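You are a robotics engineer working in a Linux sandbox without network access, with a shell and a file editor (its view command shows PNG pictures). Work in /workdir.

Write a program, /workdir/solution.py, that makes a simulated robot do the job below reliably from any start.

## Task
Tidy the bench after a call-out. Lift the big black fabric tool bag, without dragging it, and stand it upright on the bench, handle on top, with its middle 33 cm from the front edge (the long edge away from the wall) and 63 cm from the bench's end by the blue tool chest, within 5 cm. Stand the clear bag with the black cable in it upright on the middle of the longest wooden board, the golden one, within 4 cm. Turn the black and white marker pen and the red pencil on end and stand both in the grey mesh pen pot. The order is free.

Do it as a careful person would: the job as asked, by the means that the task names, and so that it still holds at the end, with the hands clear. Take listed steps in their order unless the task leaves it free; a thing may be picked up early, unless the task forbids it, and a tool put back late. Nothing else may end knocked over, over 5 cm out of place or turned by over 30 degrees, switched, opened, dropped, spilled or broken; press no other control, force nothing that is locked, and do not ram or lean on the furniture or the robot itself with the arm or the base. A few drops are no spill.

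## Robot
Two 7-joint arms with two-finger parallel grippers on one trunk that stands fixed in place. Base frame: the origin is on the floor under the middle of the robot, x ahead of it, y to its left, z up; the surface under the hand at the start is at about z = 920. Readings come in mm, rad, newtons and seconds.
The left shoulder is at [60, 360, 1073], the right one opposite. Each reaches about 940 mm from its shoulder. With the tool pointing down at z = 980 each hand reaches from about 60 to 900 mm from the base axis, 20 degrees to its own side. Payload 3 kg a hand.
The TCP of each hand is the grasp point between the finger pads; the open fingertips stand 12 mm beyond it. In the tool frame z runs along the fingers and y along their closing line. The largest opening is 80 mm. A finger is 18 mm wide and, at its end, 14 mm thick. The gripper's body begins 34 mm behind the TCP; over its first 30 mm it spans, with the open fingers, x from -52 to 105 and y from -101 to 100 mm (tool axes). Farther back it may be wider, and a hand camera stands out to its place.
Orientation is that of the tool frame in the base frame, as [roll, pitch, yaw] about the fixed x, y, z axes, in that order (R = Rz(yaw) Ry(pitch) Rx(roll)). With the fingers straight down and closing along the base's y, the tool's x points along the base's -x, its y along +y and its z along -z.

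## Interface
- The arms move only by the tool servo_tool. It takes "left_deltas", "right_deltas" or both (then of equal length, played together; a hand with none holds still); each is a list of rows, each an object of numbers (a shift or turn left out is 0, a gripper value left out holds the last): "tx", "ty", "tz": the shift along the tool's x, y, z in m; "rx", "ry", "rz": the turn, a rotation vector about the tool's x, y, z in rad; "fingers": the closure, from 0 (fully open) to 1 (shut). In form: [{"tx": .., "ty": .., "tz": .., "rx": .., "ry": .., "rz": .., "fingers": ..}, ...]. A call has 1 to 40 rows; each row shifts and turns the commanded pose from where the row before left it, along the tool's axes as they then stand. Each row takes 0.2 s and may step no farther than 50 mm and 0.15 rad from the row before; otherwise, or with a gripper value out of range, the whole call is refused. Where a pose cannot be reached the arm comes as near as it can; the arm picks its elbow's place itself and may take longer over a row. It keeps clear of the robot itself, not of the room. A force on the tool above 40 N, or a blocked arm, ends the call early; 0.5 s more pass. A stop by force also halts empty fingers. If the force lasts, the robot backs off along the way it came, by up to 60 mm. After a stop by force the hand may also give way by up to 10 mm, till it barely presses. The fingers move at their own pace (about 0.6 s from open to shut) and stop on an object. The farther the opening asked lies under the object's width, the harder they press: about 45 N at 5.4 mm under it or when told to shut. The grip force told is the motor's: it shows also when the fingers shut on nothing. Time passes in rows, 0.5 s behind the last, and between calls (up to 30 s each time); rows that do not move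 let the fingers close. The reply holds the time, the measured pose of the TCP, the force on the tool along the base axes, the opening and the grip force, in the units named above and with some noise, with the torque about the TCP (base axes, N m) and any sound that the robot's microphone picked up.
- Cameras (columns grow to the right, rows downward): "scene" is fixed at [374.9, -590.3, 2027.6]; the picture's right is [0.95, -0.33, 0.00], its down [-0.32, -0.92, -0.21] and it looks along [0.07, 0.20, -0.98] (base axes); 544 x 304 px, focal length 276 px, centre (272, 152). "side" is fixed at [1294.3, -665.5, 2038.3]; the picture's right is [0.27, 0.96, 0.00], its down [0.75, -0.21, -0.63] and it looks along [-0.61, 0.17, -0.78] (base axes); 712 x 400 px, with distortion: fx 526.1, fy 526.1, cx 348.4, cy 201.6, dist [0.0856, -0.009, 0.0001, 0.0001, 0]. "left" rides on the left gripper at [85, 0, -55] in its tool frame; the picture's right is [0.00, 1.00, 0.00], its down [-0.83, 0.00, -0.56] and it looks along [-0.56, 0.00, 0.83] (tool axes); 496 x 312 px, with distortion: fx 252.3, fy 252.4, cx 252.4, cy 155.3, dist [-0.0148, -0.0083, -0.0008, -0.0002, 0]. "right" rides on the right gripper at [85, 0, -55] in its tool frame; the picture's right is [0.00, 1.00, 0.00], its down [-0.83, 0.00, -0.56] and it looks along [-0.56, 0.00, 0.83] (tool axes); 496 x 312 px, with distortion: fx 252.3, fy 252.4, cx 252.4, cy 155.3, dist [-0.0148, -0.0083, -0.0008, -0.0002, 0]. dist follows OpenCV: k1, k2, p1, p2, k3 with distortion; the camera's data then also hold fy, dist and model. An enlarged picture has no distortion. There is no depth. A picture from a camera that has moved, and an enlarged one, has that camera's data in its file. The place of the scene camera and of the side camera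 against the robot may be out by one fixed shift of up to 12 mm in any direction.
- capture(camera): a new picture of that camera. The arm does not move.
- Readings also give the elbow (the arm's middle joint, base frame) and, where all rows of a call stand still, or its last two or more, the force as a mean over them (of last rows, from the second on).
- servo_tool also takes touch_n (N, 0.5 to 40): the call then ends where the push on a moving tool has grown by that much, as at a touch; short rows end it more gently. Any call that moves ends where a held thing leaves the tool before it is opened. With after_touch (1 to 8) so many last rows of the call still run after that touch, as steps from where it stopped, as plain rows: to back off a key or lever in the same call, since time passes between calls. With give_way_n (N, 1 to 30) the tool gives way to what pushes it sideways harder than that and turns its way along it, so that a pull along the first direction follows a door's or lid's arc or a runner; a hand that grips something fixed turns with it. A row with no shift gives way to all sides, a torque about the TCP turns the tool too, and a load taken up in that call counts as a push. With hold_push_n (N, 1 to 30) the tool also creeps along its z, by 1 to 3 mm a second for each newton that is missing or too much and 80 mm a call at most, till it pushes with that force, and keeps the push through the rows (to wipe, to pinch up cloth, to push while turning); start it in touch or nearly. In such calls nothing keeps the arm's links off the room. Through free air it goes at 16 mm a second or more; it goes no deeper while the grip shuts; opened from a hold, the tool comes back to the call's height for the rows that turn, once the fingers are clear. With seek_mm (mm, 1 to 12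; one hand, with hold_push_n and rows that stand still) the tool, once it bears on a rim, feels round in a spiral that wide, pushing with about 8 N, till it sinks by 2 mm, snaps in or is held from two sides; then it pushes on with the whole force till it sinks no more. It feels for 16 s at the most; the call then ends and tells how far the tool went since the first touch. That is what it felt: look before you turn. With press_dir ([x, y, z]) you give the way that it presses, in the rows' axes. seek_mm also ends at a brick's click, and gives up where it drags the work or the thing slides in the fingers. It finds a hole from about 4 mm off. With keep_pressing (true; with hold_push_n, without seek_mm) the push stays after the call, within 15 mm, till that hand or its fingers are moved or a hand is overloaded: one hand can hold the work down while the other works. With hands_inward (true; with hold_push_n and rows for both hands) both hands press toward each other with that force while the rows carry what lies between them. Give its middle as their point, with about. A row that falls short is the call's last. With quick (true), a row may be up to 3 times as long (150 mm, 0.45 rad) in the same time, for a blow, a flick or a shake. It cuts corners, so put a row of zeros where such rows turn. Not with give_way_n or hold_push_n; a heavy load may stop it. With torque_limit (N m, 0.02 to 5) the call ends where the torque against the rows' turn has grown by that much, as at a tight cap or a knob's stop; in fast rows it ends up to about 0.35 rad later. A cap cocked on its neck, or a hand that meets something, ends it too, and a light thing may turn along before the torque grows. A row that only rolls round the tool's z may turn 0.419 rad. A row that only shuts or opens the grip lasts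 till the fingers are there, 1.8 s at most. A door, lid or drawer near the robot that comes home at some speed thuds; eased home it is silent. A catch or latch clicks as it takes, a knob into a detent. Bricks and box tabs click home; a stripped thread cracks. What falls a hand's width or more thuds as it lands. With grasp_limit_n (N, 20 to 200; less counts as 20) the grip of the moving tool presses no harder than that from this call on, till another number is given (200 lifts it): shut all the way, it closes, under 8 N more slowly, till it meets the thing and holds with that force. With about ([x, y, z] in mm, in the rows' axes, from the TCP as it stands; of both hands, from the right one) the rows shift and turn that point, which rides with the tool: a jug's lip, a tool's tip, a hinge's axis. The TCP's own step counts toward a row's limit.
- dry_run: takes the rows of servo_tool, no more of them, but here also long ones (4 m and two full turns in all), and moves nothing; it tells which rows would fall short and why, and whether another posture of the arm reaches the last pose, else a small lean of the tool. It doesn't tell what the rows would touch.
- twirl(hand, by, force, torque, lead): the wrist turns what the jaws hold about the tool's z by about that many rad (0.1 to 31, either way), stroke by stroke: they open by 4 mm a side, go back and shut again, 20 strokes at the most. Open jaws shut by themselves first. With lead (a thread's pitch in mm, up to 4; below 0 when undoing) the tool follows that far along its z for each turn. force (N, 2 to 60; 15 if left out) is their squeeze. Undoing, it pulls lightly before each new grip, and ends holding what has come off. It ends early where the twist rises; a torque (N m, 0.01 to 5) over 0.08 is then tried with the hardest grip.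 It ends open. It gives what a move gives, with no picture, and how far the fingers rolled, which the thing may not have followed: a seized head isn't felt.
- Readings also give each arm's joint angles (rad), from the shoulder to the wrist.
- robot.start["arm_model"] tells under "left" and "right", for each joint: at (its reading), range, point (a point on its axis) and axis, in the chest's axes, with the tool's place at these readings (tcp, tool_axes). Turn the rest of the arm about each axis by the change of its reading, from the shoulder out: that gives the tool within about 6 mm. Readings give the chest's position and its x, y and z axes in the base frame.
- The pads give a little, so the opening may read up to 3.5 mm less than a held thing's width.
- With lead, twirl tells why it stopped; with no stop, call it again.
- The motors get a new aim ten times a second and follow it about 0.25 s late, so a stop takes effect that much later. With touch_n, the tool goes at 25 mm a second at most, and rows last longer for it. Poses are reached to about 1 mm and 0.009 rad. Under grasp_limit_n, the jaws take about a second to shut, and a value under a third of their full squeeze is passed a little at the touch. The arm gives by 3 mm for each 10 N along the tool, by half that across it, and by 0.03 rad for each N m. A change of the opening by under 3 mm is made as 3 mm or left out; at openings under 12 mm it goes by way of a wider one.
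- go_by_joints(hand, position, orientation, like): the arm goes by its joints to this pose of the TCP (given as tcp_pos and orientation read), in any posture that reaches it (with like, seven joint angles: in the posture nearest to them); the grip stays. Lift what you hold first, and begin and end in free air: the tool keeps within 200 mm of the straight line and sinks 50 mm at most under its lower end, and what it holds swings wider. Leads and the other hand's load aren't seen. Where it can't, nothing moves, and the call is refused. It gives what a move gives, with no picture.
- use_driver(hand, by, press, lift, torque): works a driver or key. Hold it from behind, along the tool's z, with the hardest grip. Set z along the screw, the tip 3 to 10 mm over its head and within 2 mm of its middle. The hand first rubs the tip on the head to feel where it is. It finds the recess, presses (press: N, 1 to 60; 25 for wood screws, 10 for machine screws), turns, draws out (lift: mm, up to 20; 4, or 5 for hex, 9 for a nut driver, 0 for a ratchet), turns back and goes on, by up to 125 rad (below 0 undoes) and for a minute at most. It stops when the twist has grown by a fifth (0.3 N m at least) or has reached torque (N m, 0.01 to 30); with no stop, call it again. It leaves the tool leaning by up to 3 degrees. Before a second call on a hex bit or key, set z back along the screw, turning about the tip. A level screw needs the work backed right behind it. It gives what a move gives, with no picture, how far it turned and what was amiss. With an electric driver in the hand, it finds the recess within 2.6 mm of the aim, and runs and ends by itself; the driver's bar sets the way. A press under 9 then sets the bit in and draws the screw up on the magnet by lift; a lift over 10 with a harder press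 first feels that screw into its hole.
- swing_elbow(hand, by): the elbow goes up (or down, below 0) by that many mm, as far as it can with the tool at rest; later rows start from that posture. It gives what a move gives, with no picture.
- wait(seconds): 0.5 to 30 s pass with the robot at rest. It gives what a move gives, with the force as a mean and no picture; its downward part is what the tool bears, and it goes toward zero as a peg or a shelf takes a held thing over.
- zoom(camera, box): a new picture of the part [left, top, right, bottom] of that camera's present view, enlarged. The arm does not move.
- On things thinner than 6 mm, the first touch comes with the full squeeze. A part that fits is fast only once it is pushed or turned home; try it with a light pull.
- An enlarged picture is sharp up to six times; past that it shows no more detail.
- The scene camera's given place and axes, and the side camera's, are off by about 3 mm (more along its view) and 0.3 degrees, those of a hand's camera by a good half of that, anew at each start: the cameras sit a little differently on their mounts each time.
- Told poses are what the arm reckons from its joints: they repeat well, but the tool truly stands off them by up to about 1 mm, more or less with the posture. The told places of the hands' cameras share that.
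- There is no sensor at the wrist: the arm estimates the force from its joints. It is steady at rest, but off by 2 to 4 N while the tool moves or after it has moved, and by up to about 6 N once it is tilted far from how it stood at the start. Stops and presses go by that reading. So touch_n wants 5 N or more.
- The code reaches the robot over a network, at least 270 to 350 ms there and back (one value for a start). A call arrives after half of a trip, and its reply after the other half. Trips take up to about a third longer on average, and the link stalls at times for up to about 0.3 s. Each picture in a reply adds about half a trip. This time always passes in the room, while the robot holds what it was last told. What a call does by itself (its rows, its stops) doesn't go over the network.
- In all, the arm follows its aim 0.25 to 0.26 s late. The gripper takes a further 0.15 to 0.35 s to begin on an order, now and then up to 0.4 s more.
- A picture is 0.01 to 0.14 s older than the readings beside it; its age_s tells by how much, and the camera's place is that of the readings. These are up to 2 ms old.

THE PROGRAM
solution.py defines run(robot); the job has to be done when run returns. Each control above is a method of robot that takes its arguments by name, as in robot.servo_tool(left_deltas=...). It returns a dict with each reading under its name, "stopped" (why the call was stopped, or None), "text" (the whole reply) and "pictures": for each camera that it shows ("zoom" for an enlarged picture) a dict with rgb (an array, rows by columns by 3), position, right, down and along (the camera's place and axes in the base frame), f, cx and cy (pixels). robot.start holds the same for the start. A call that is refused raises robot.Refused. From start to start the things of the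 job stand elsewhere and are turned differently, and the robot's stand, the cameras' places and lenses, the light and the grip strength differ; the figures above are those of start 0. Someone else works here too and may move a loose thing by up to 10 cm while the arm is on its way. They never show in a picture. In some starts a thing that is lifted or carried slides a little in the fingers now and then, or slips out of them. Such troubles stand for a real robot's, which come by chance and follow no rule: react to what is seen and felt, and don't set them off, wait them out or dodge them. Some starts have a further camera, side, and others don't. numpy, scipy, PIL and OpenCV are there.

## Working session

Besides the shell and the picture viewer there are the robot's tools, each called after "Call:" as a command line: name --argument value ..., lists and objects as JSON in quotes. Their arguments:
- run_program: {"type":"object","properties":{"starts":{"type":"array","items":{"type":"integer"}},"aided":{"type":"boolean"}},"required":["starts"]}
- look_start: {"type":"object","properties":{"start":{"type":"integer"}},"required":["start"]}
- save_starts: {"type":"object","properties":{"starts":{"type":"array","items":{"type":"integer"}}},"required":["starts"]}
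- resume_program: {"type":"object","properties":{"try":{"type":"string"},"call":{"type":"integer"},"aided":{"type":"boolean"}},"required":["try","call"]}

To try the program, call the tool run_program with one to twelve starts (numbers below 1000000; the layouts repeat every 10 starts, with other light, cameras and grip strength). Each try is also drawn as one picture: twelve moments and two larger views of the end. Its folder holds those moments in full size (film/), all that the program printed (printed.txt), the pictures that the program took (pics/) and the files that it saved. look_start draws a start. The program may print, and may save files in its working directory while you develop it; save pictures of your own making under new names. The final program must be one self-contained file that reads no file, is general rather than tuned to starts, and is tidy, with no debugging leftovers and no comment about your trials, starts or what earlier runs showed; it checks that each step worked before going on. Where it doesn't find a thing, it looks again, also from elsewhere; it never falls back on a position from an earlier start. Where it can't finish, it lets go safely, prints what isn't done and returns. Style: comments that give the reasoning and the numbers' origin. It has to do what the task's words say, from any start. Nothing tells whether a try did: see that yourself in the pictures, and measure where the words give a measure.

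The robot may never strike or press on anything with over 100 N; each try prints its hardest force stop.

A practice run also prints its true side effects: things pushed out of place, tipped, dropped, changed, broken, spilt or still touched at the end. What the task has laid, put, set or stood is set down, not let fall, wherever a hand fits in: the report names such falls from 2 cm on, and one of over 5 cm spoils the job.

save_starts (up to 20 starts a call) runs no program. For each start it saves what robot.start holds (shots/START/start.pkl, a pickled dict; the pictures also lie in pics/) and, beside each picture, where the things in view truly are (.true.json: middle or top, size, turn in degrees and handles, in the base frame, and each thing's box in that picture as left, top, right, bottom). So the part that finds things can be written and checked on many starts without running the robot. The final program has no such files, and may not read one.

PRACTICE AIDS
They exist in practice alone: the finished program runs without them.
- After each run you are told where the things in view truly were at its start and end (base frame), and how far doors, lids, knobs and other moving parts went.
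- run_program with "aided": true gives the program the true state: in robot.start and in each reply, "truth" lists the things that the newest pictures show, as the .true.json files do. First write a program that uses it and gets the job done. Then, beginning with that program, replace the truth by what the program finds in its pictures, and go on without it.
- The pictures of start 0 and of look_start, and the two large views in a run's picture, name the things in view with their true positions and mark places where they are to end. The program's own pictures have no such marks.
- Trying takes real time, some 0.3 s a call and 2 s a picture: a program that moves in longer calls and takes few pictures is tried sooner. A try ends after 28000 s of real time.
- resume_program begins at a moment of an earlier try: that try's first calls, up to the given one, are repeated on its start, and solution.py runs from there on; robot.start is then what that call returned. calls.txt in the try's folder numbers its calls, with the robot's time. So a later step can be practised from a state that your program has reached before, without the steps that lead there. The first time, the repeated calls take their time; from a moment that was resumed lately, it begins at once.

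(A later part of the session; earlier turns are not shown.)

View /workdir/v/m0.png

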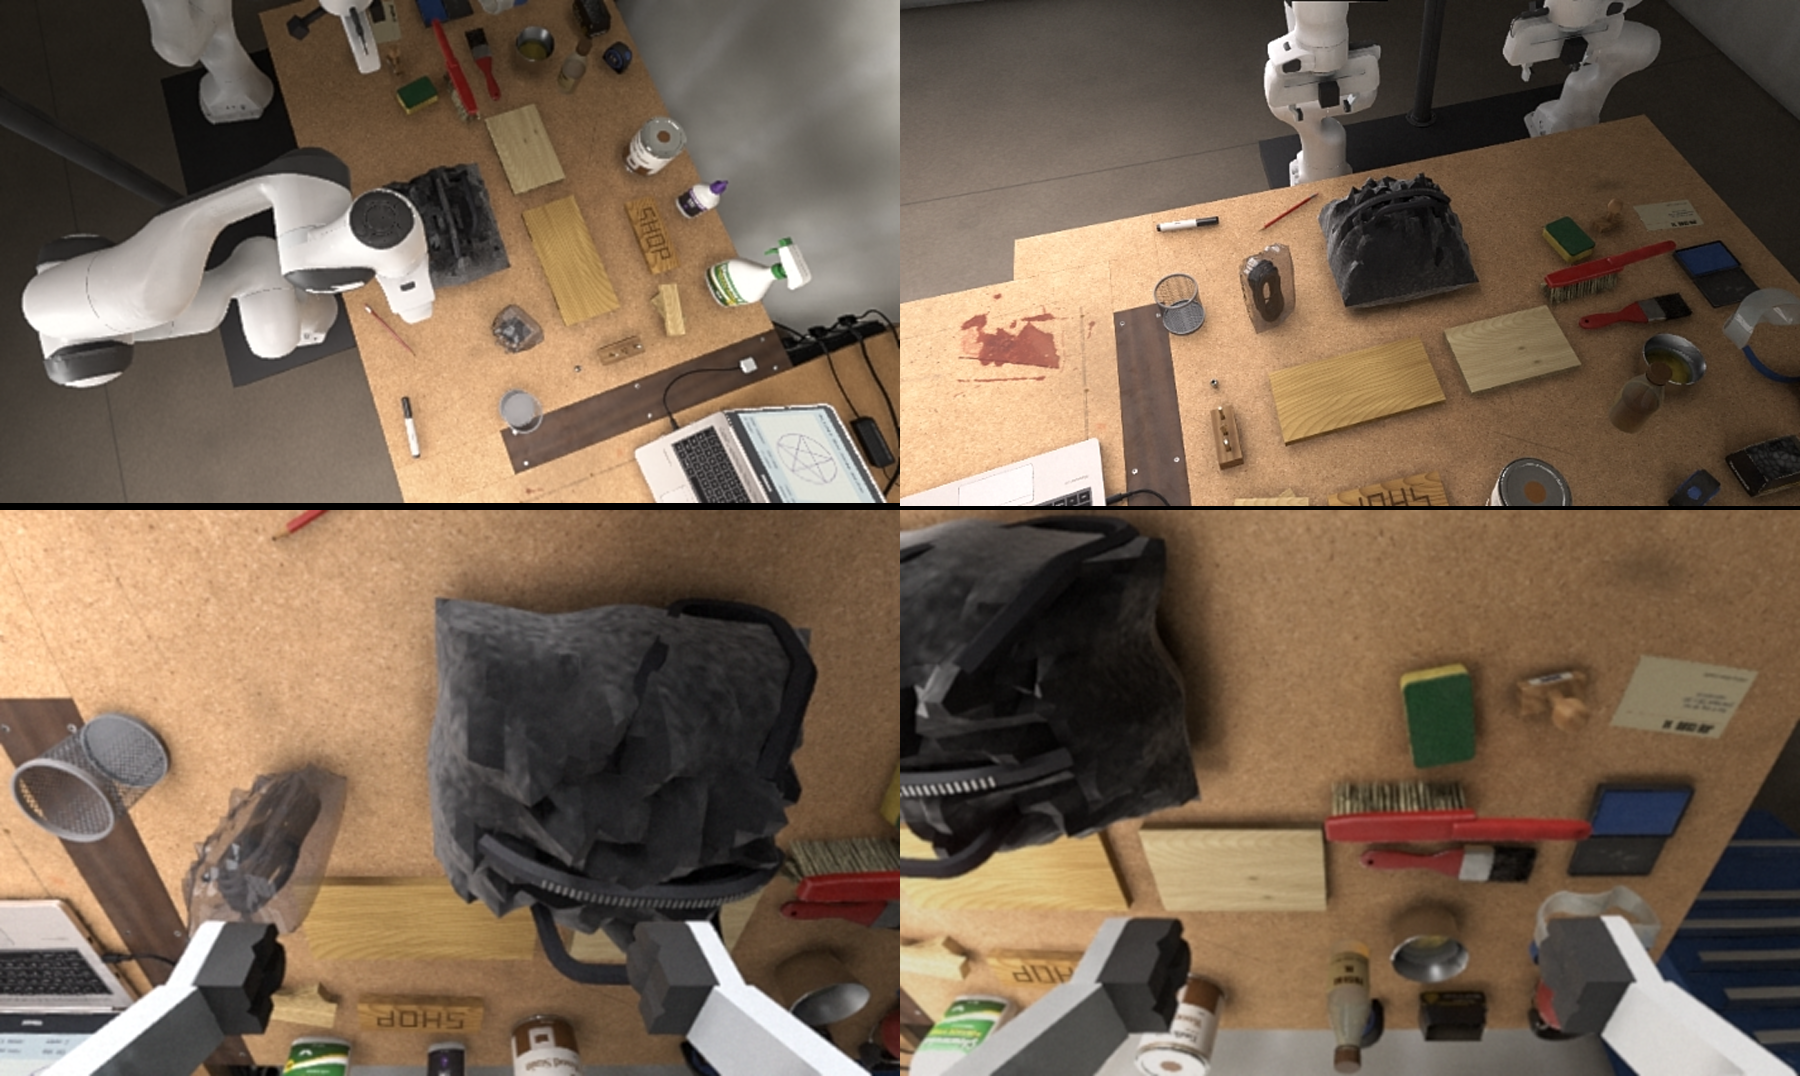

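View /workdir/v/m1.png

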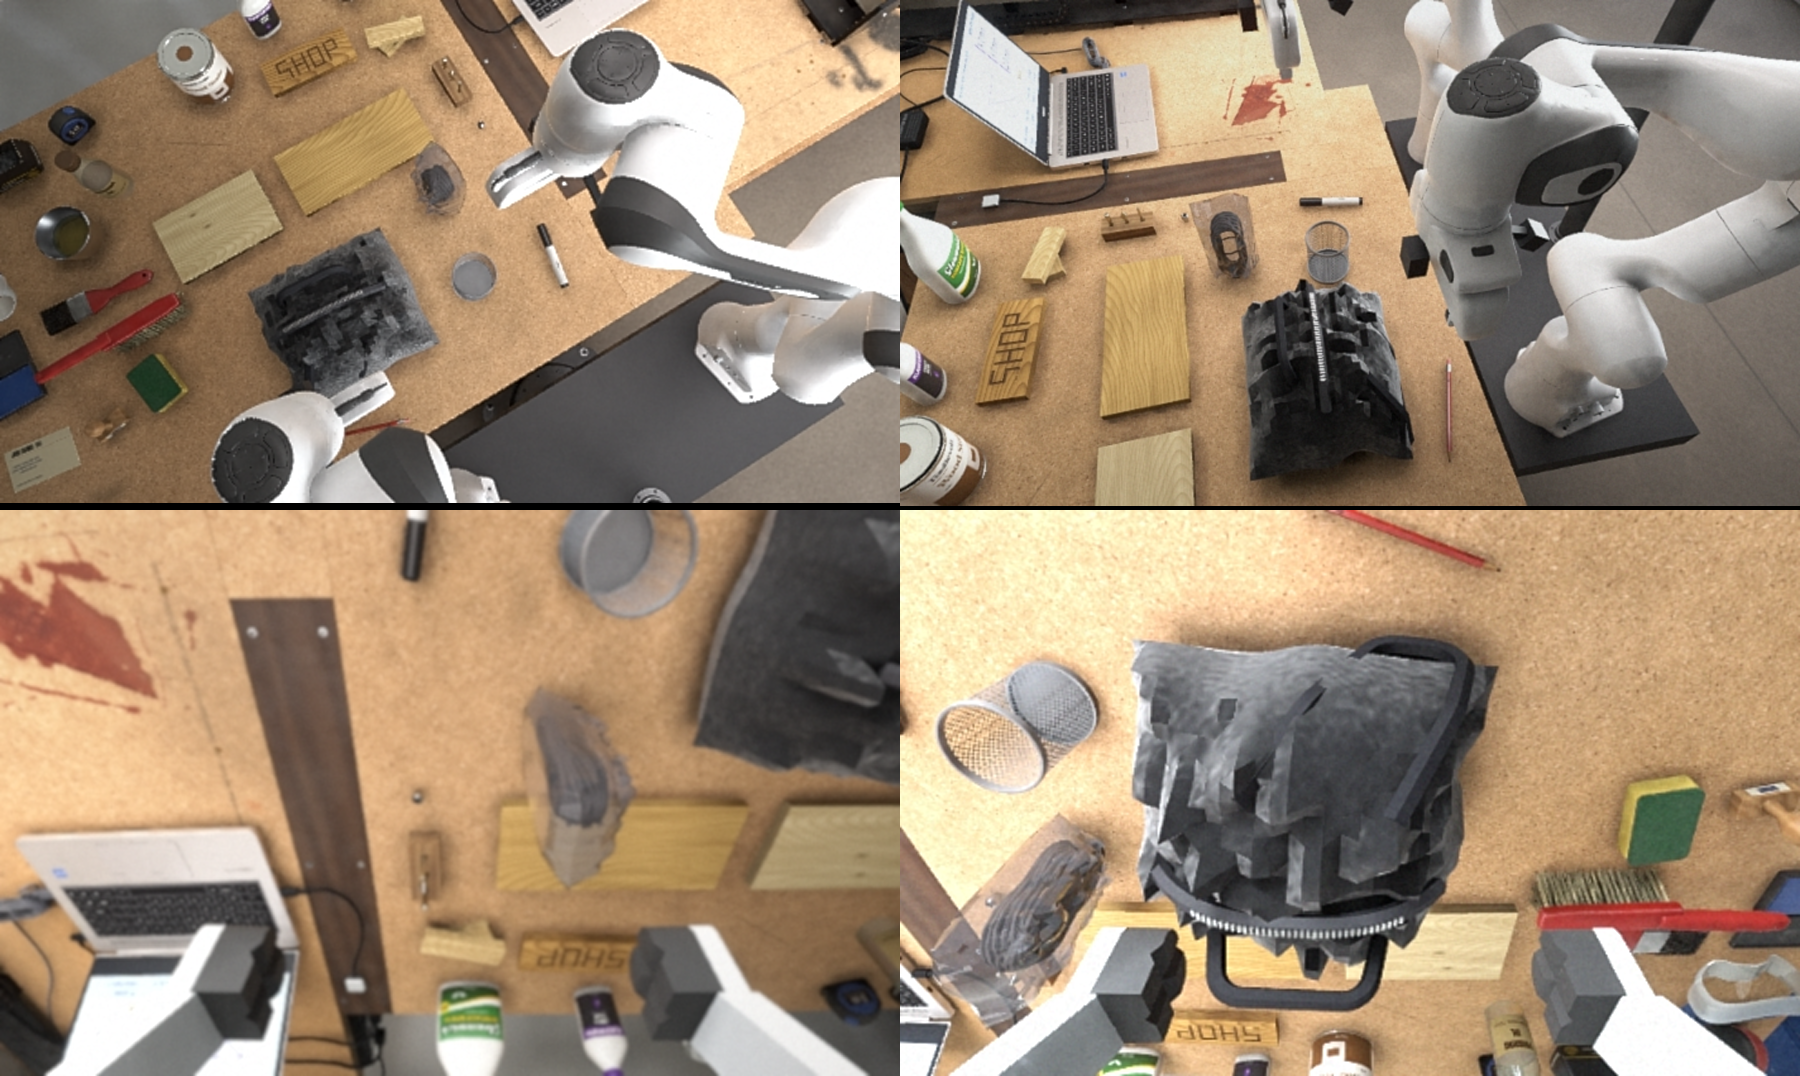

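View /workdir/v/m2.png

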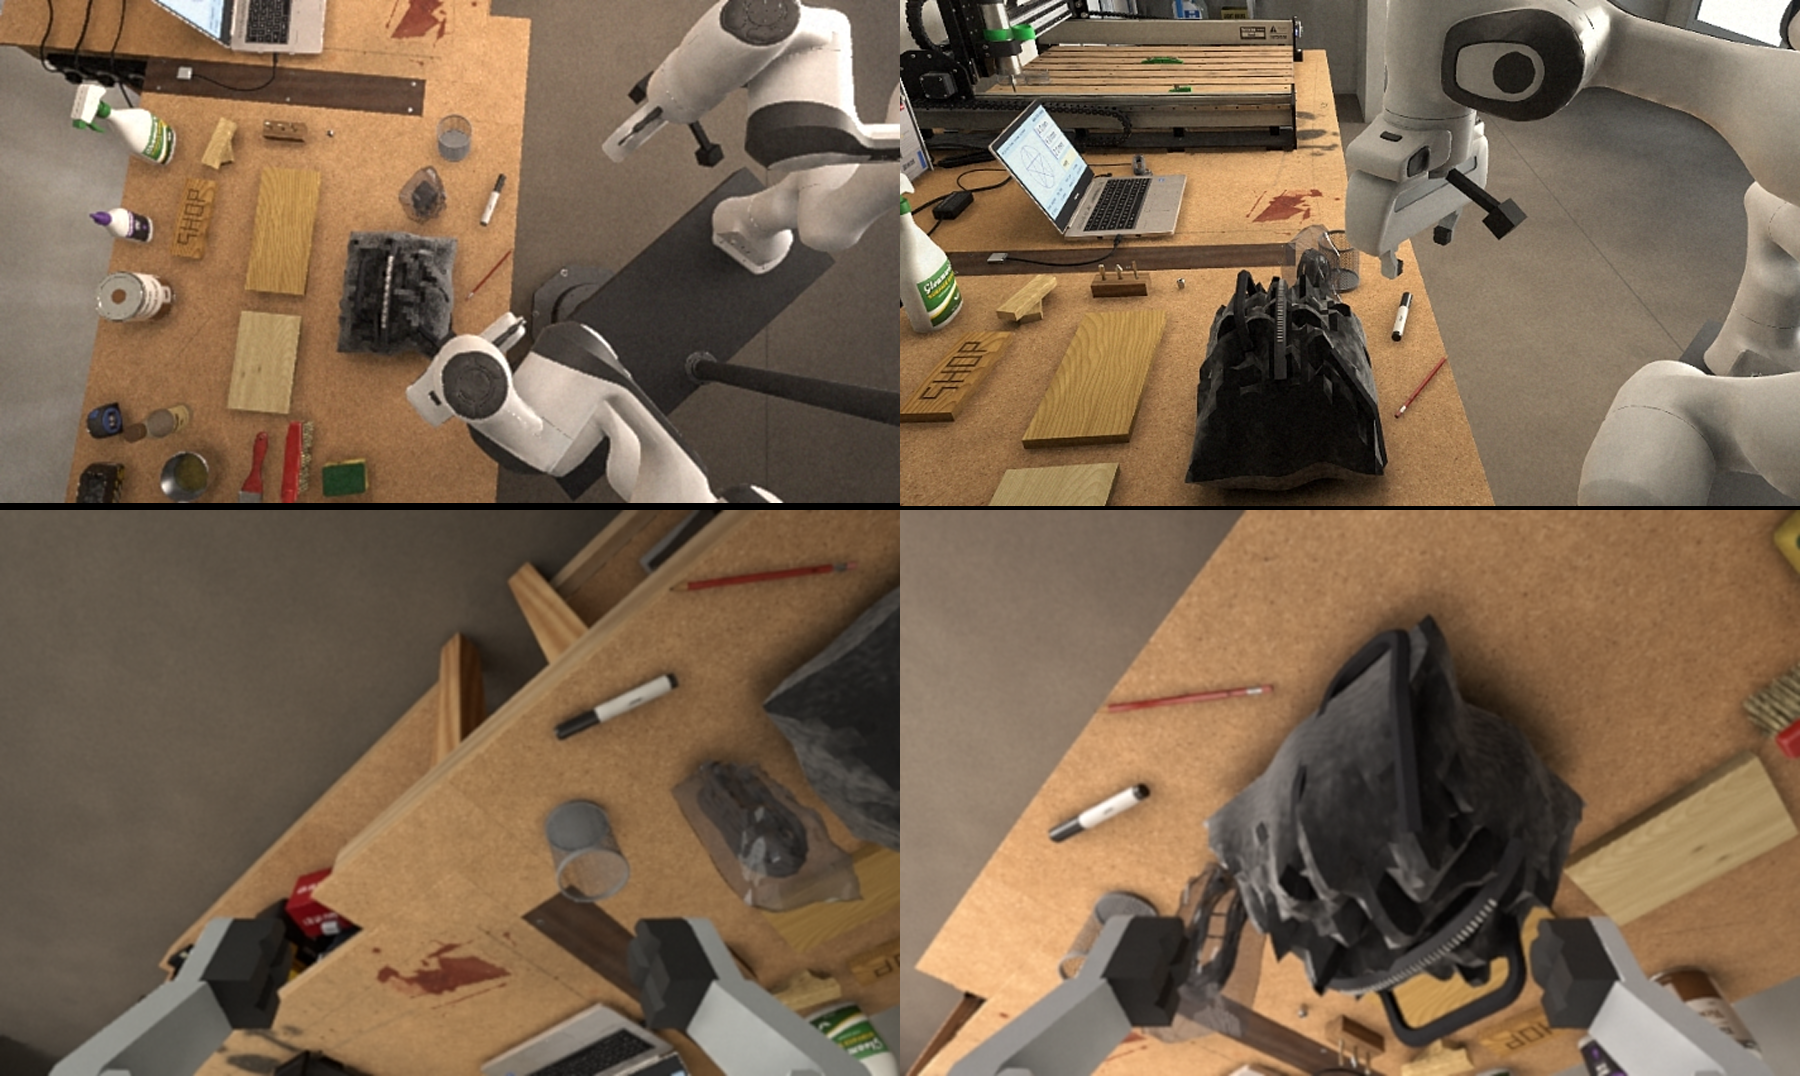

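View /workdir/v/m3.png

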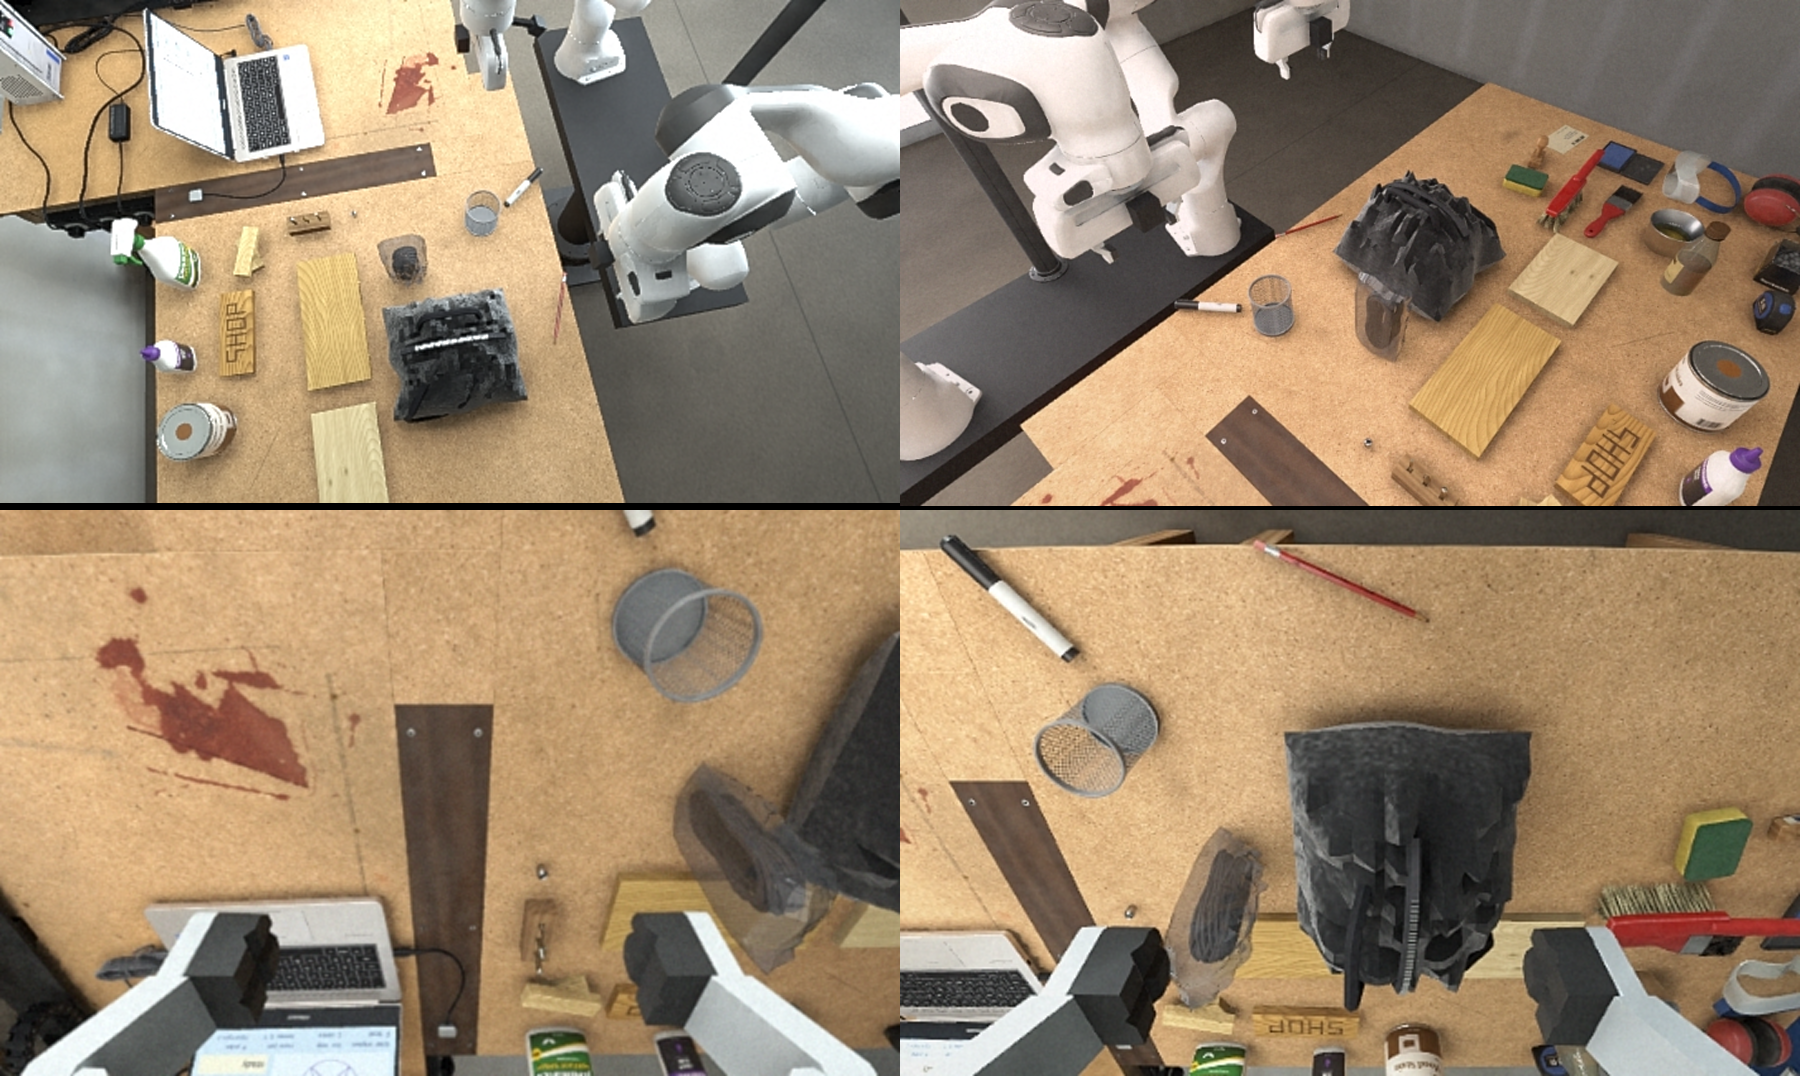

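View /workdir/v/m4.png

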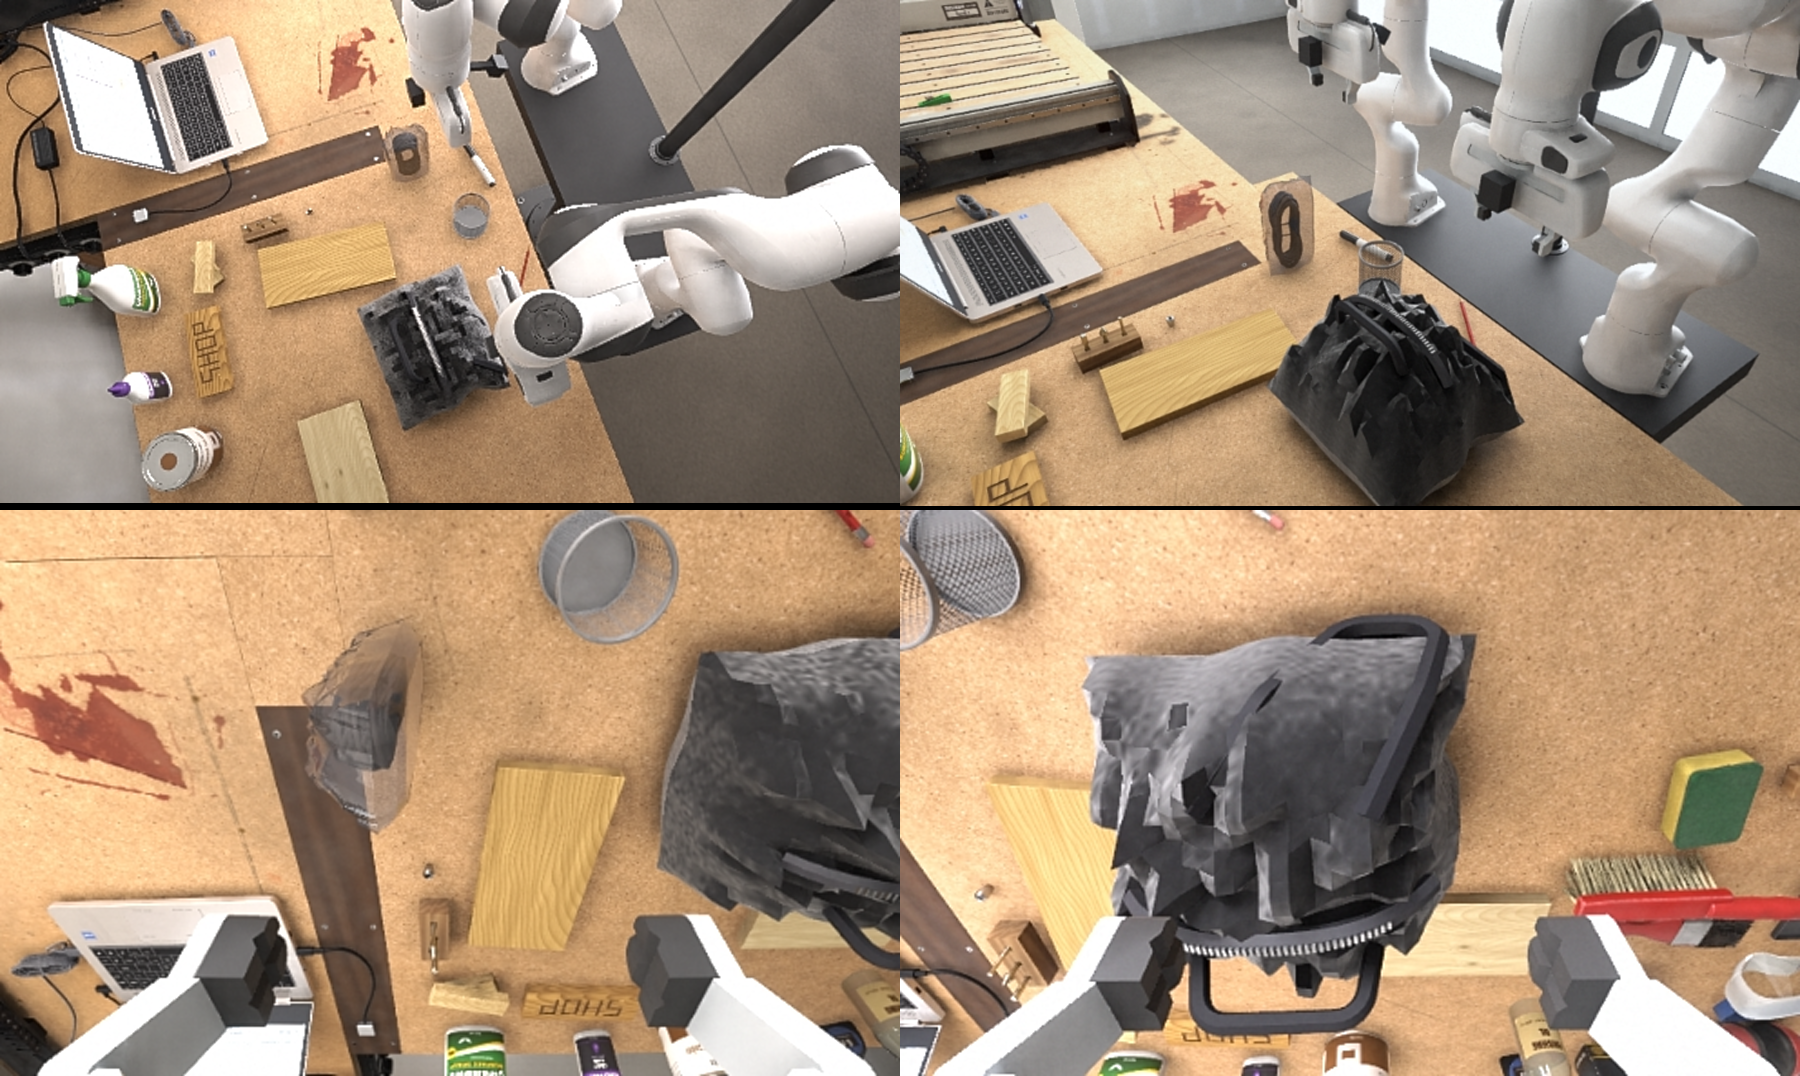

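View /workdir/v/m5.png

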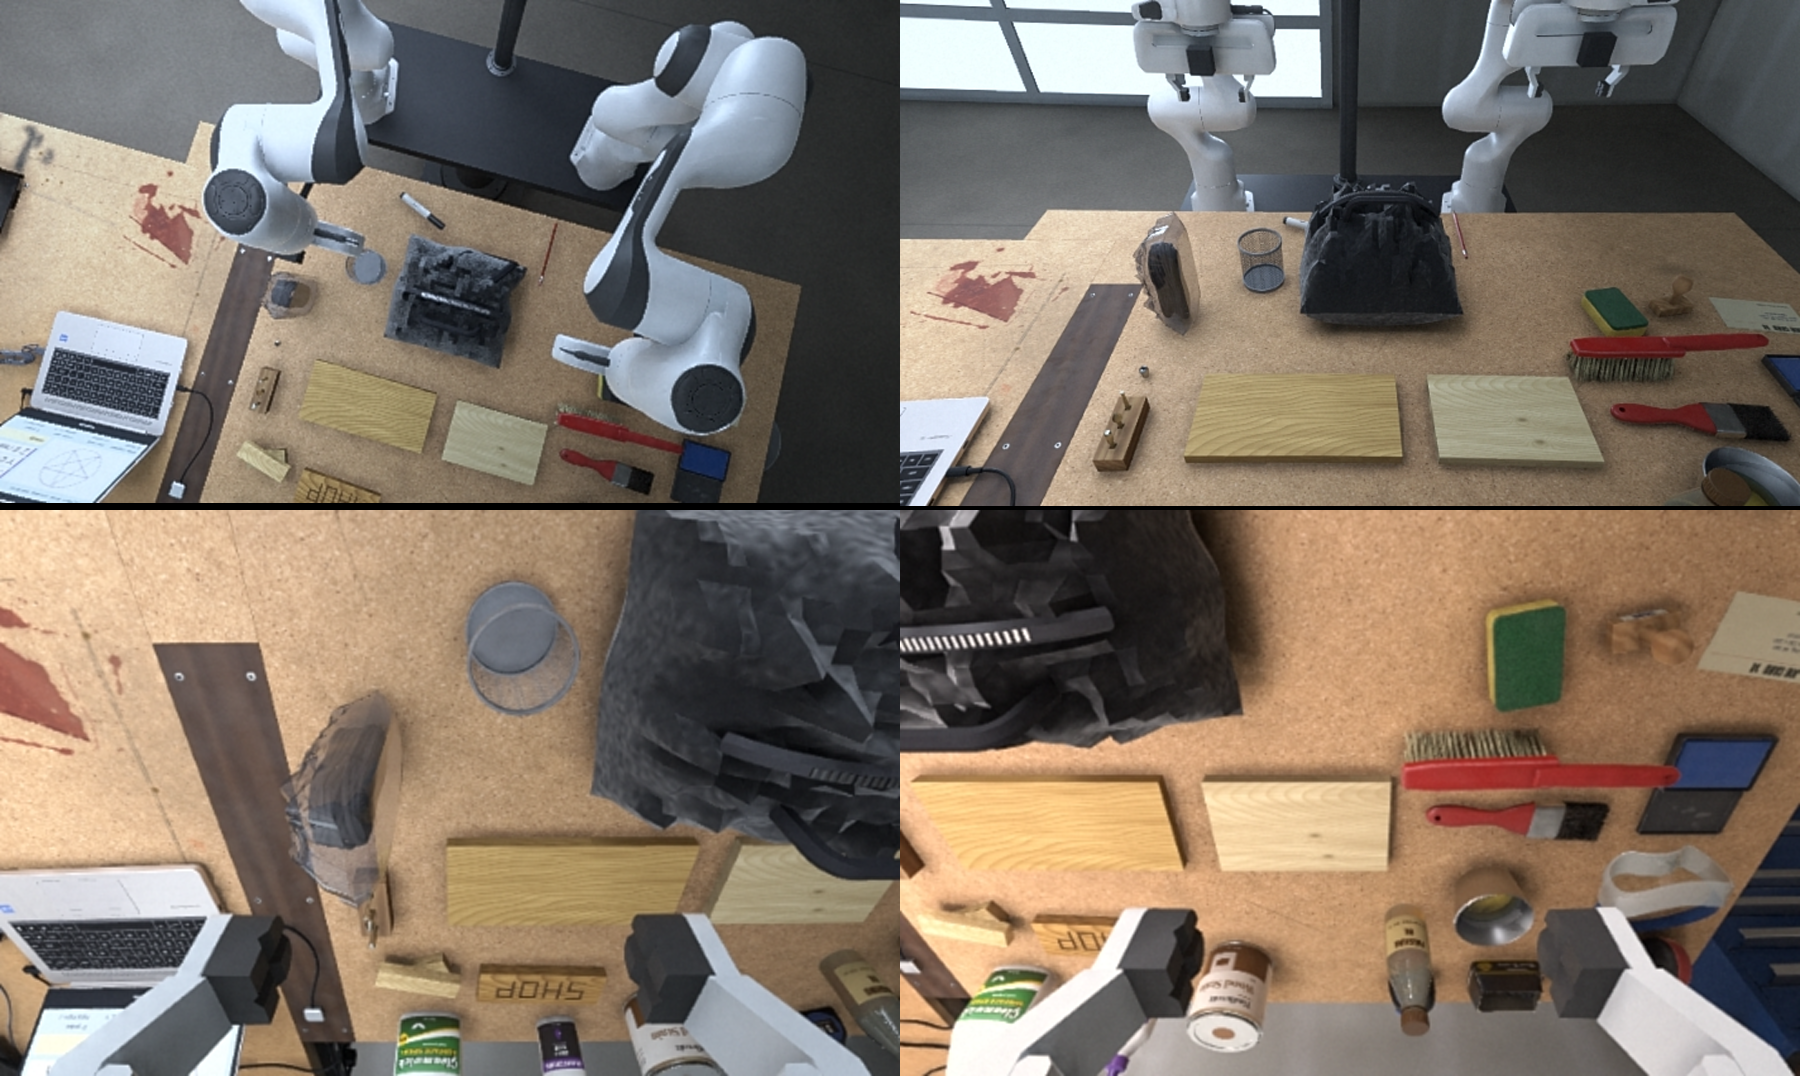

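View /workdir/v/m7.png

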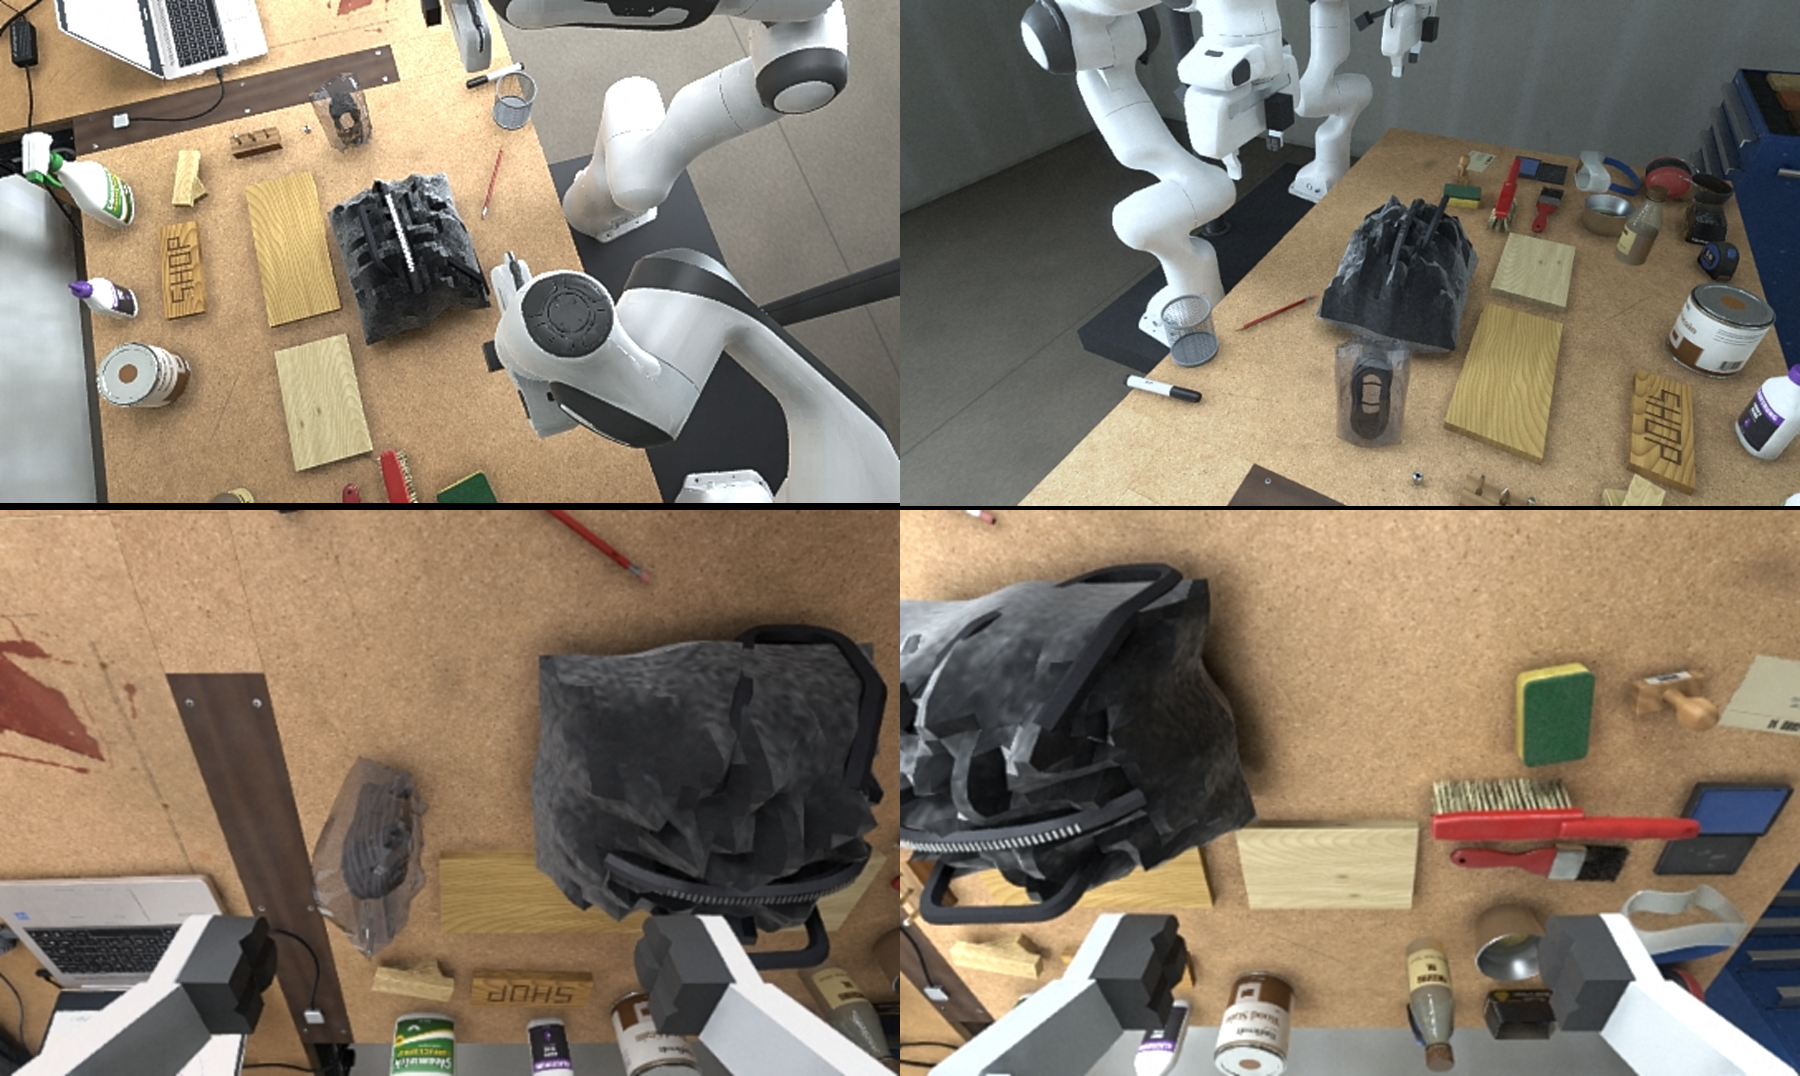

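View /workdir/v/m9.png

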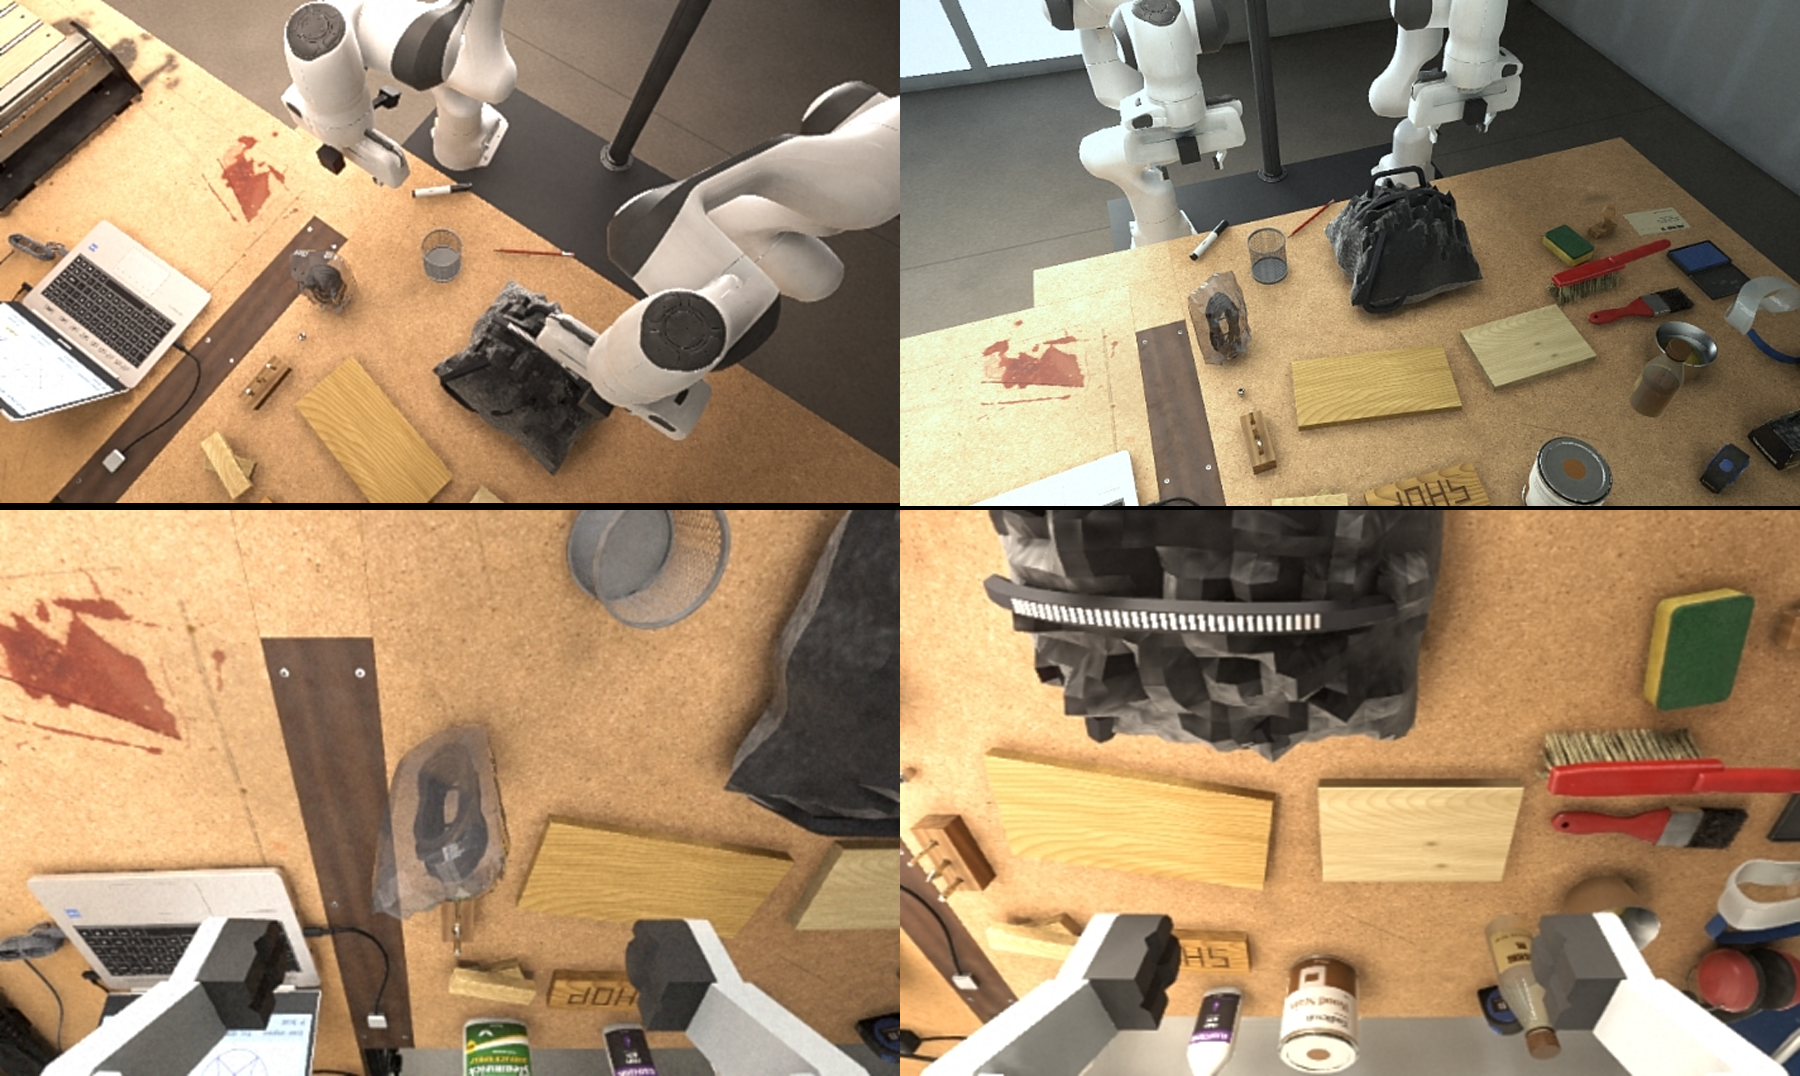

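```bash
cd /workdir; cat > geo.py <<'E'
import numpy as np, cv2, pickle, json
def project(p, X):
    X=np.asarray(X,float); d=X-np.asarray(p['position'])
    z=d@np.asarray(p['along']); x=d@np.asarray(p['right'])/z; y=d@np.asarray(p['down'])/z
    if p.get('dist') is not None:
        k1,k2,p1,p2,k3=p['dist']; r2=np.minimum(x*x+y*y,2.0); g=1+k1*r2+k2*r2*r2+k3*r2**3
        x,y=x*g+2*p1*x*y+p2*(r2+2*x*x), y*g+p1*(r2+2*y*y)+2*p2*x*y
    u=p['f']*x+p['cx']; v=p.get('fy',p['f'])*y+p['cy']
    u=np.where(z>0,u,-1e5)
    return np.stack([u,v],-1)
def ortho(p,origin,ex,ey,nx,ny,res,z,off=0.0):
    i,j=np.meshgrid(np.arange(nx),np.arange(ny))
    X=np.asarray(origin)[None,None,:2]+res*(i[...,None]*np.asarray(ex)[:2]+j[...,None]*np.asarray(ey)[:2])
    X=np.concatenate([X,np.full(X.shape[:2]+(1,),z)],-1)
    uv=(project(p,X)-off).astype(np.float32)
    return cv2.remap(p['rgb'],uv[...,0],uv[...,1],cv2.INTER_LINEAR)
def load(s):
    d=pickle.load(open(f'/workdir/shots/{s}/start.pkl','rb'))
    T={}
    for c in d['pictures']:
        for t in json.load(open(f'/workdir/shots/{s}/pics/000_{c}.true.json'))['things']: T[t['name']]=t
    return d,T
def benchframe(T):
    b=T['bench wing top']; a=np.radians(b['yaw']+90)
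    ex=np.array([np.cos(a),np.sin(a)]); ey=np.array([-ex[1],ex[0]])
    return np.array(b['top'][:2]),ex,ey
E
cat > t1.py <<'E'
from geo import *
for s in range(10):
    d,T=load(s); c,ex,ey=benchframe(T)
    print(s,'robot in bench',np.round([-c@ex,-c@ey]),end=' ')
    for n in ['packed tool bag','bagged cable','oak sign board','pen pot','marker pen','pencil']:
        q=np.array(T[n]['centre'][:2])-c
        print(n.split()[-1],np.round([q@ex,q@ey]).astype(int),int((T[n]['yaw']-T['bench wing top']['yaw']-90+180)%360-180),end=' ')
    print()
ims=[]
for s,cam in [(0,'scene'),(0,'left'),(5,'scene'),(3,'left')]:
    d,T=load(s); c,ex,ey=benchframe(T)
    o=c+ex*600+ey*800
    im=ortho(d['pictures'][cam],o,-ey,-ex,850,600,2,920)
    for x in (-450,450,-485): cv2.line(im,(0,int((600-x)/2)),(850,int((600-x)/2)),(0,255,0) if x!=-485 else (0,0,255),1)
    for y in (-600,600,630): cv2.line(im,(int((800-y)/2),0),(int((800-y)/2),600),(0,255,0) if y!=630 else (0,0,255),1)
    ims.append(im)
cv2.imwrite('v/a.png',np.vstack([np.hstack(ims[:2]),np.hstack(ims[2:])])[...,::-1])
E
python3 t1.py
```

```text
0 robot in bench [-670.  170.] bag [-204 -145] -93 cable [-136 -428] -64 board [  70 -310] -90 pot [-177 -595] -49 pen [-421 -554] 84 pencil [-403 -327] -64 
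1 robot in bench [-720. -480.] bag [-224 -132] -93 cable [ -99 -409] -178 board [  70 -310] -90 pot [-277 -382] -4 pen [-315 -545] -10 pencil [-419  -62] 72 
2 robot in bench [-920. -180.] bag [-228 -180] -90 cable [-265 -395] -127 board [  70 -310] -90 pot [-318 -560] 61 pen [-426 -430] -106 pencil [-433 -252] -127 
3 robot in bench [-820. -680.] bag [-187 -173] 179 cable [-120 -386] 179 board [  70 -310] -90 pot [-317 -487] -90 pen [-441 -554] -143 pencil [-455 -240] 67 
4 robot in bench [-820. -480.] bag [-194 -169] -86 cable [-271 -590] -3 board [ -14 -425] -6 pot [-364 -413] -107 pen [-434 -547] -78 pencil [-430 -242] -124 
5 robot in bench [-770. -230.] bag [-229 -180] -90 cable [-139 -538] 2 board [  70 -310] -90 pot [-244 -399] 142 pen [-412 -314] 67 pencil [-399   12] 179 
6 robot in bench [-720. -380.] bag [-218 -224] -94 cable [-123 -489] -104 board [ 114 -280] -84 pot [-362 -483] 146 pen [-437 -599] -22 pencil [-413 -191] 70 
7 robot in bench [-670.   70.] bag [-157 -220] -86 cable [-100 -514] -161 board [  70 -310] -90 pot [-446 -489] 155 pen [-436 -585] 7 pencil [-362 -344] -121 
8 robot in bench [-820. -280.] bag [-173 -118] -94 cable [-225 -594] -129 board [  70 -310] -90 pot [-237 -337] 43 pen [-414 -443] 166 pencil [-430   27] -129 
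9 robot in bench [-720. -280.] bag [-212 -153] 87 cable [-113 -562] 119 board [  58 -320] -101 pot [-306 -428] 116 pen [-445 -534] 134 pencil [-444 -286] -58 
```

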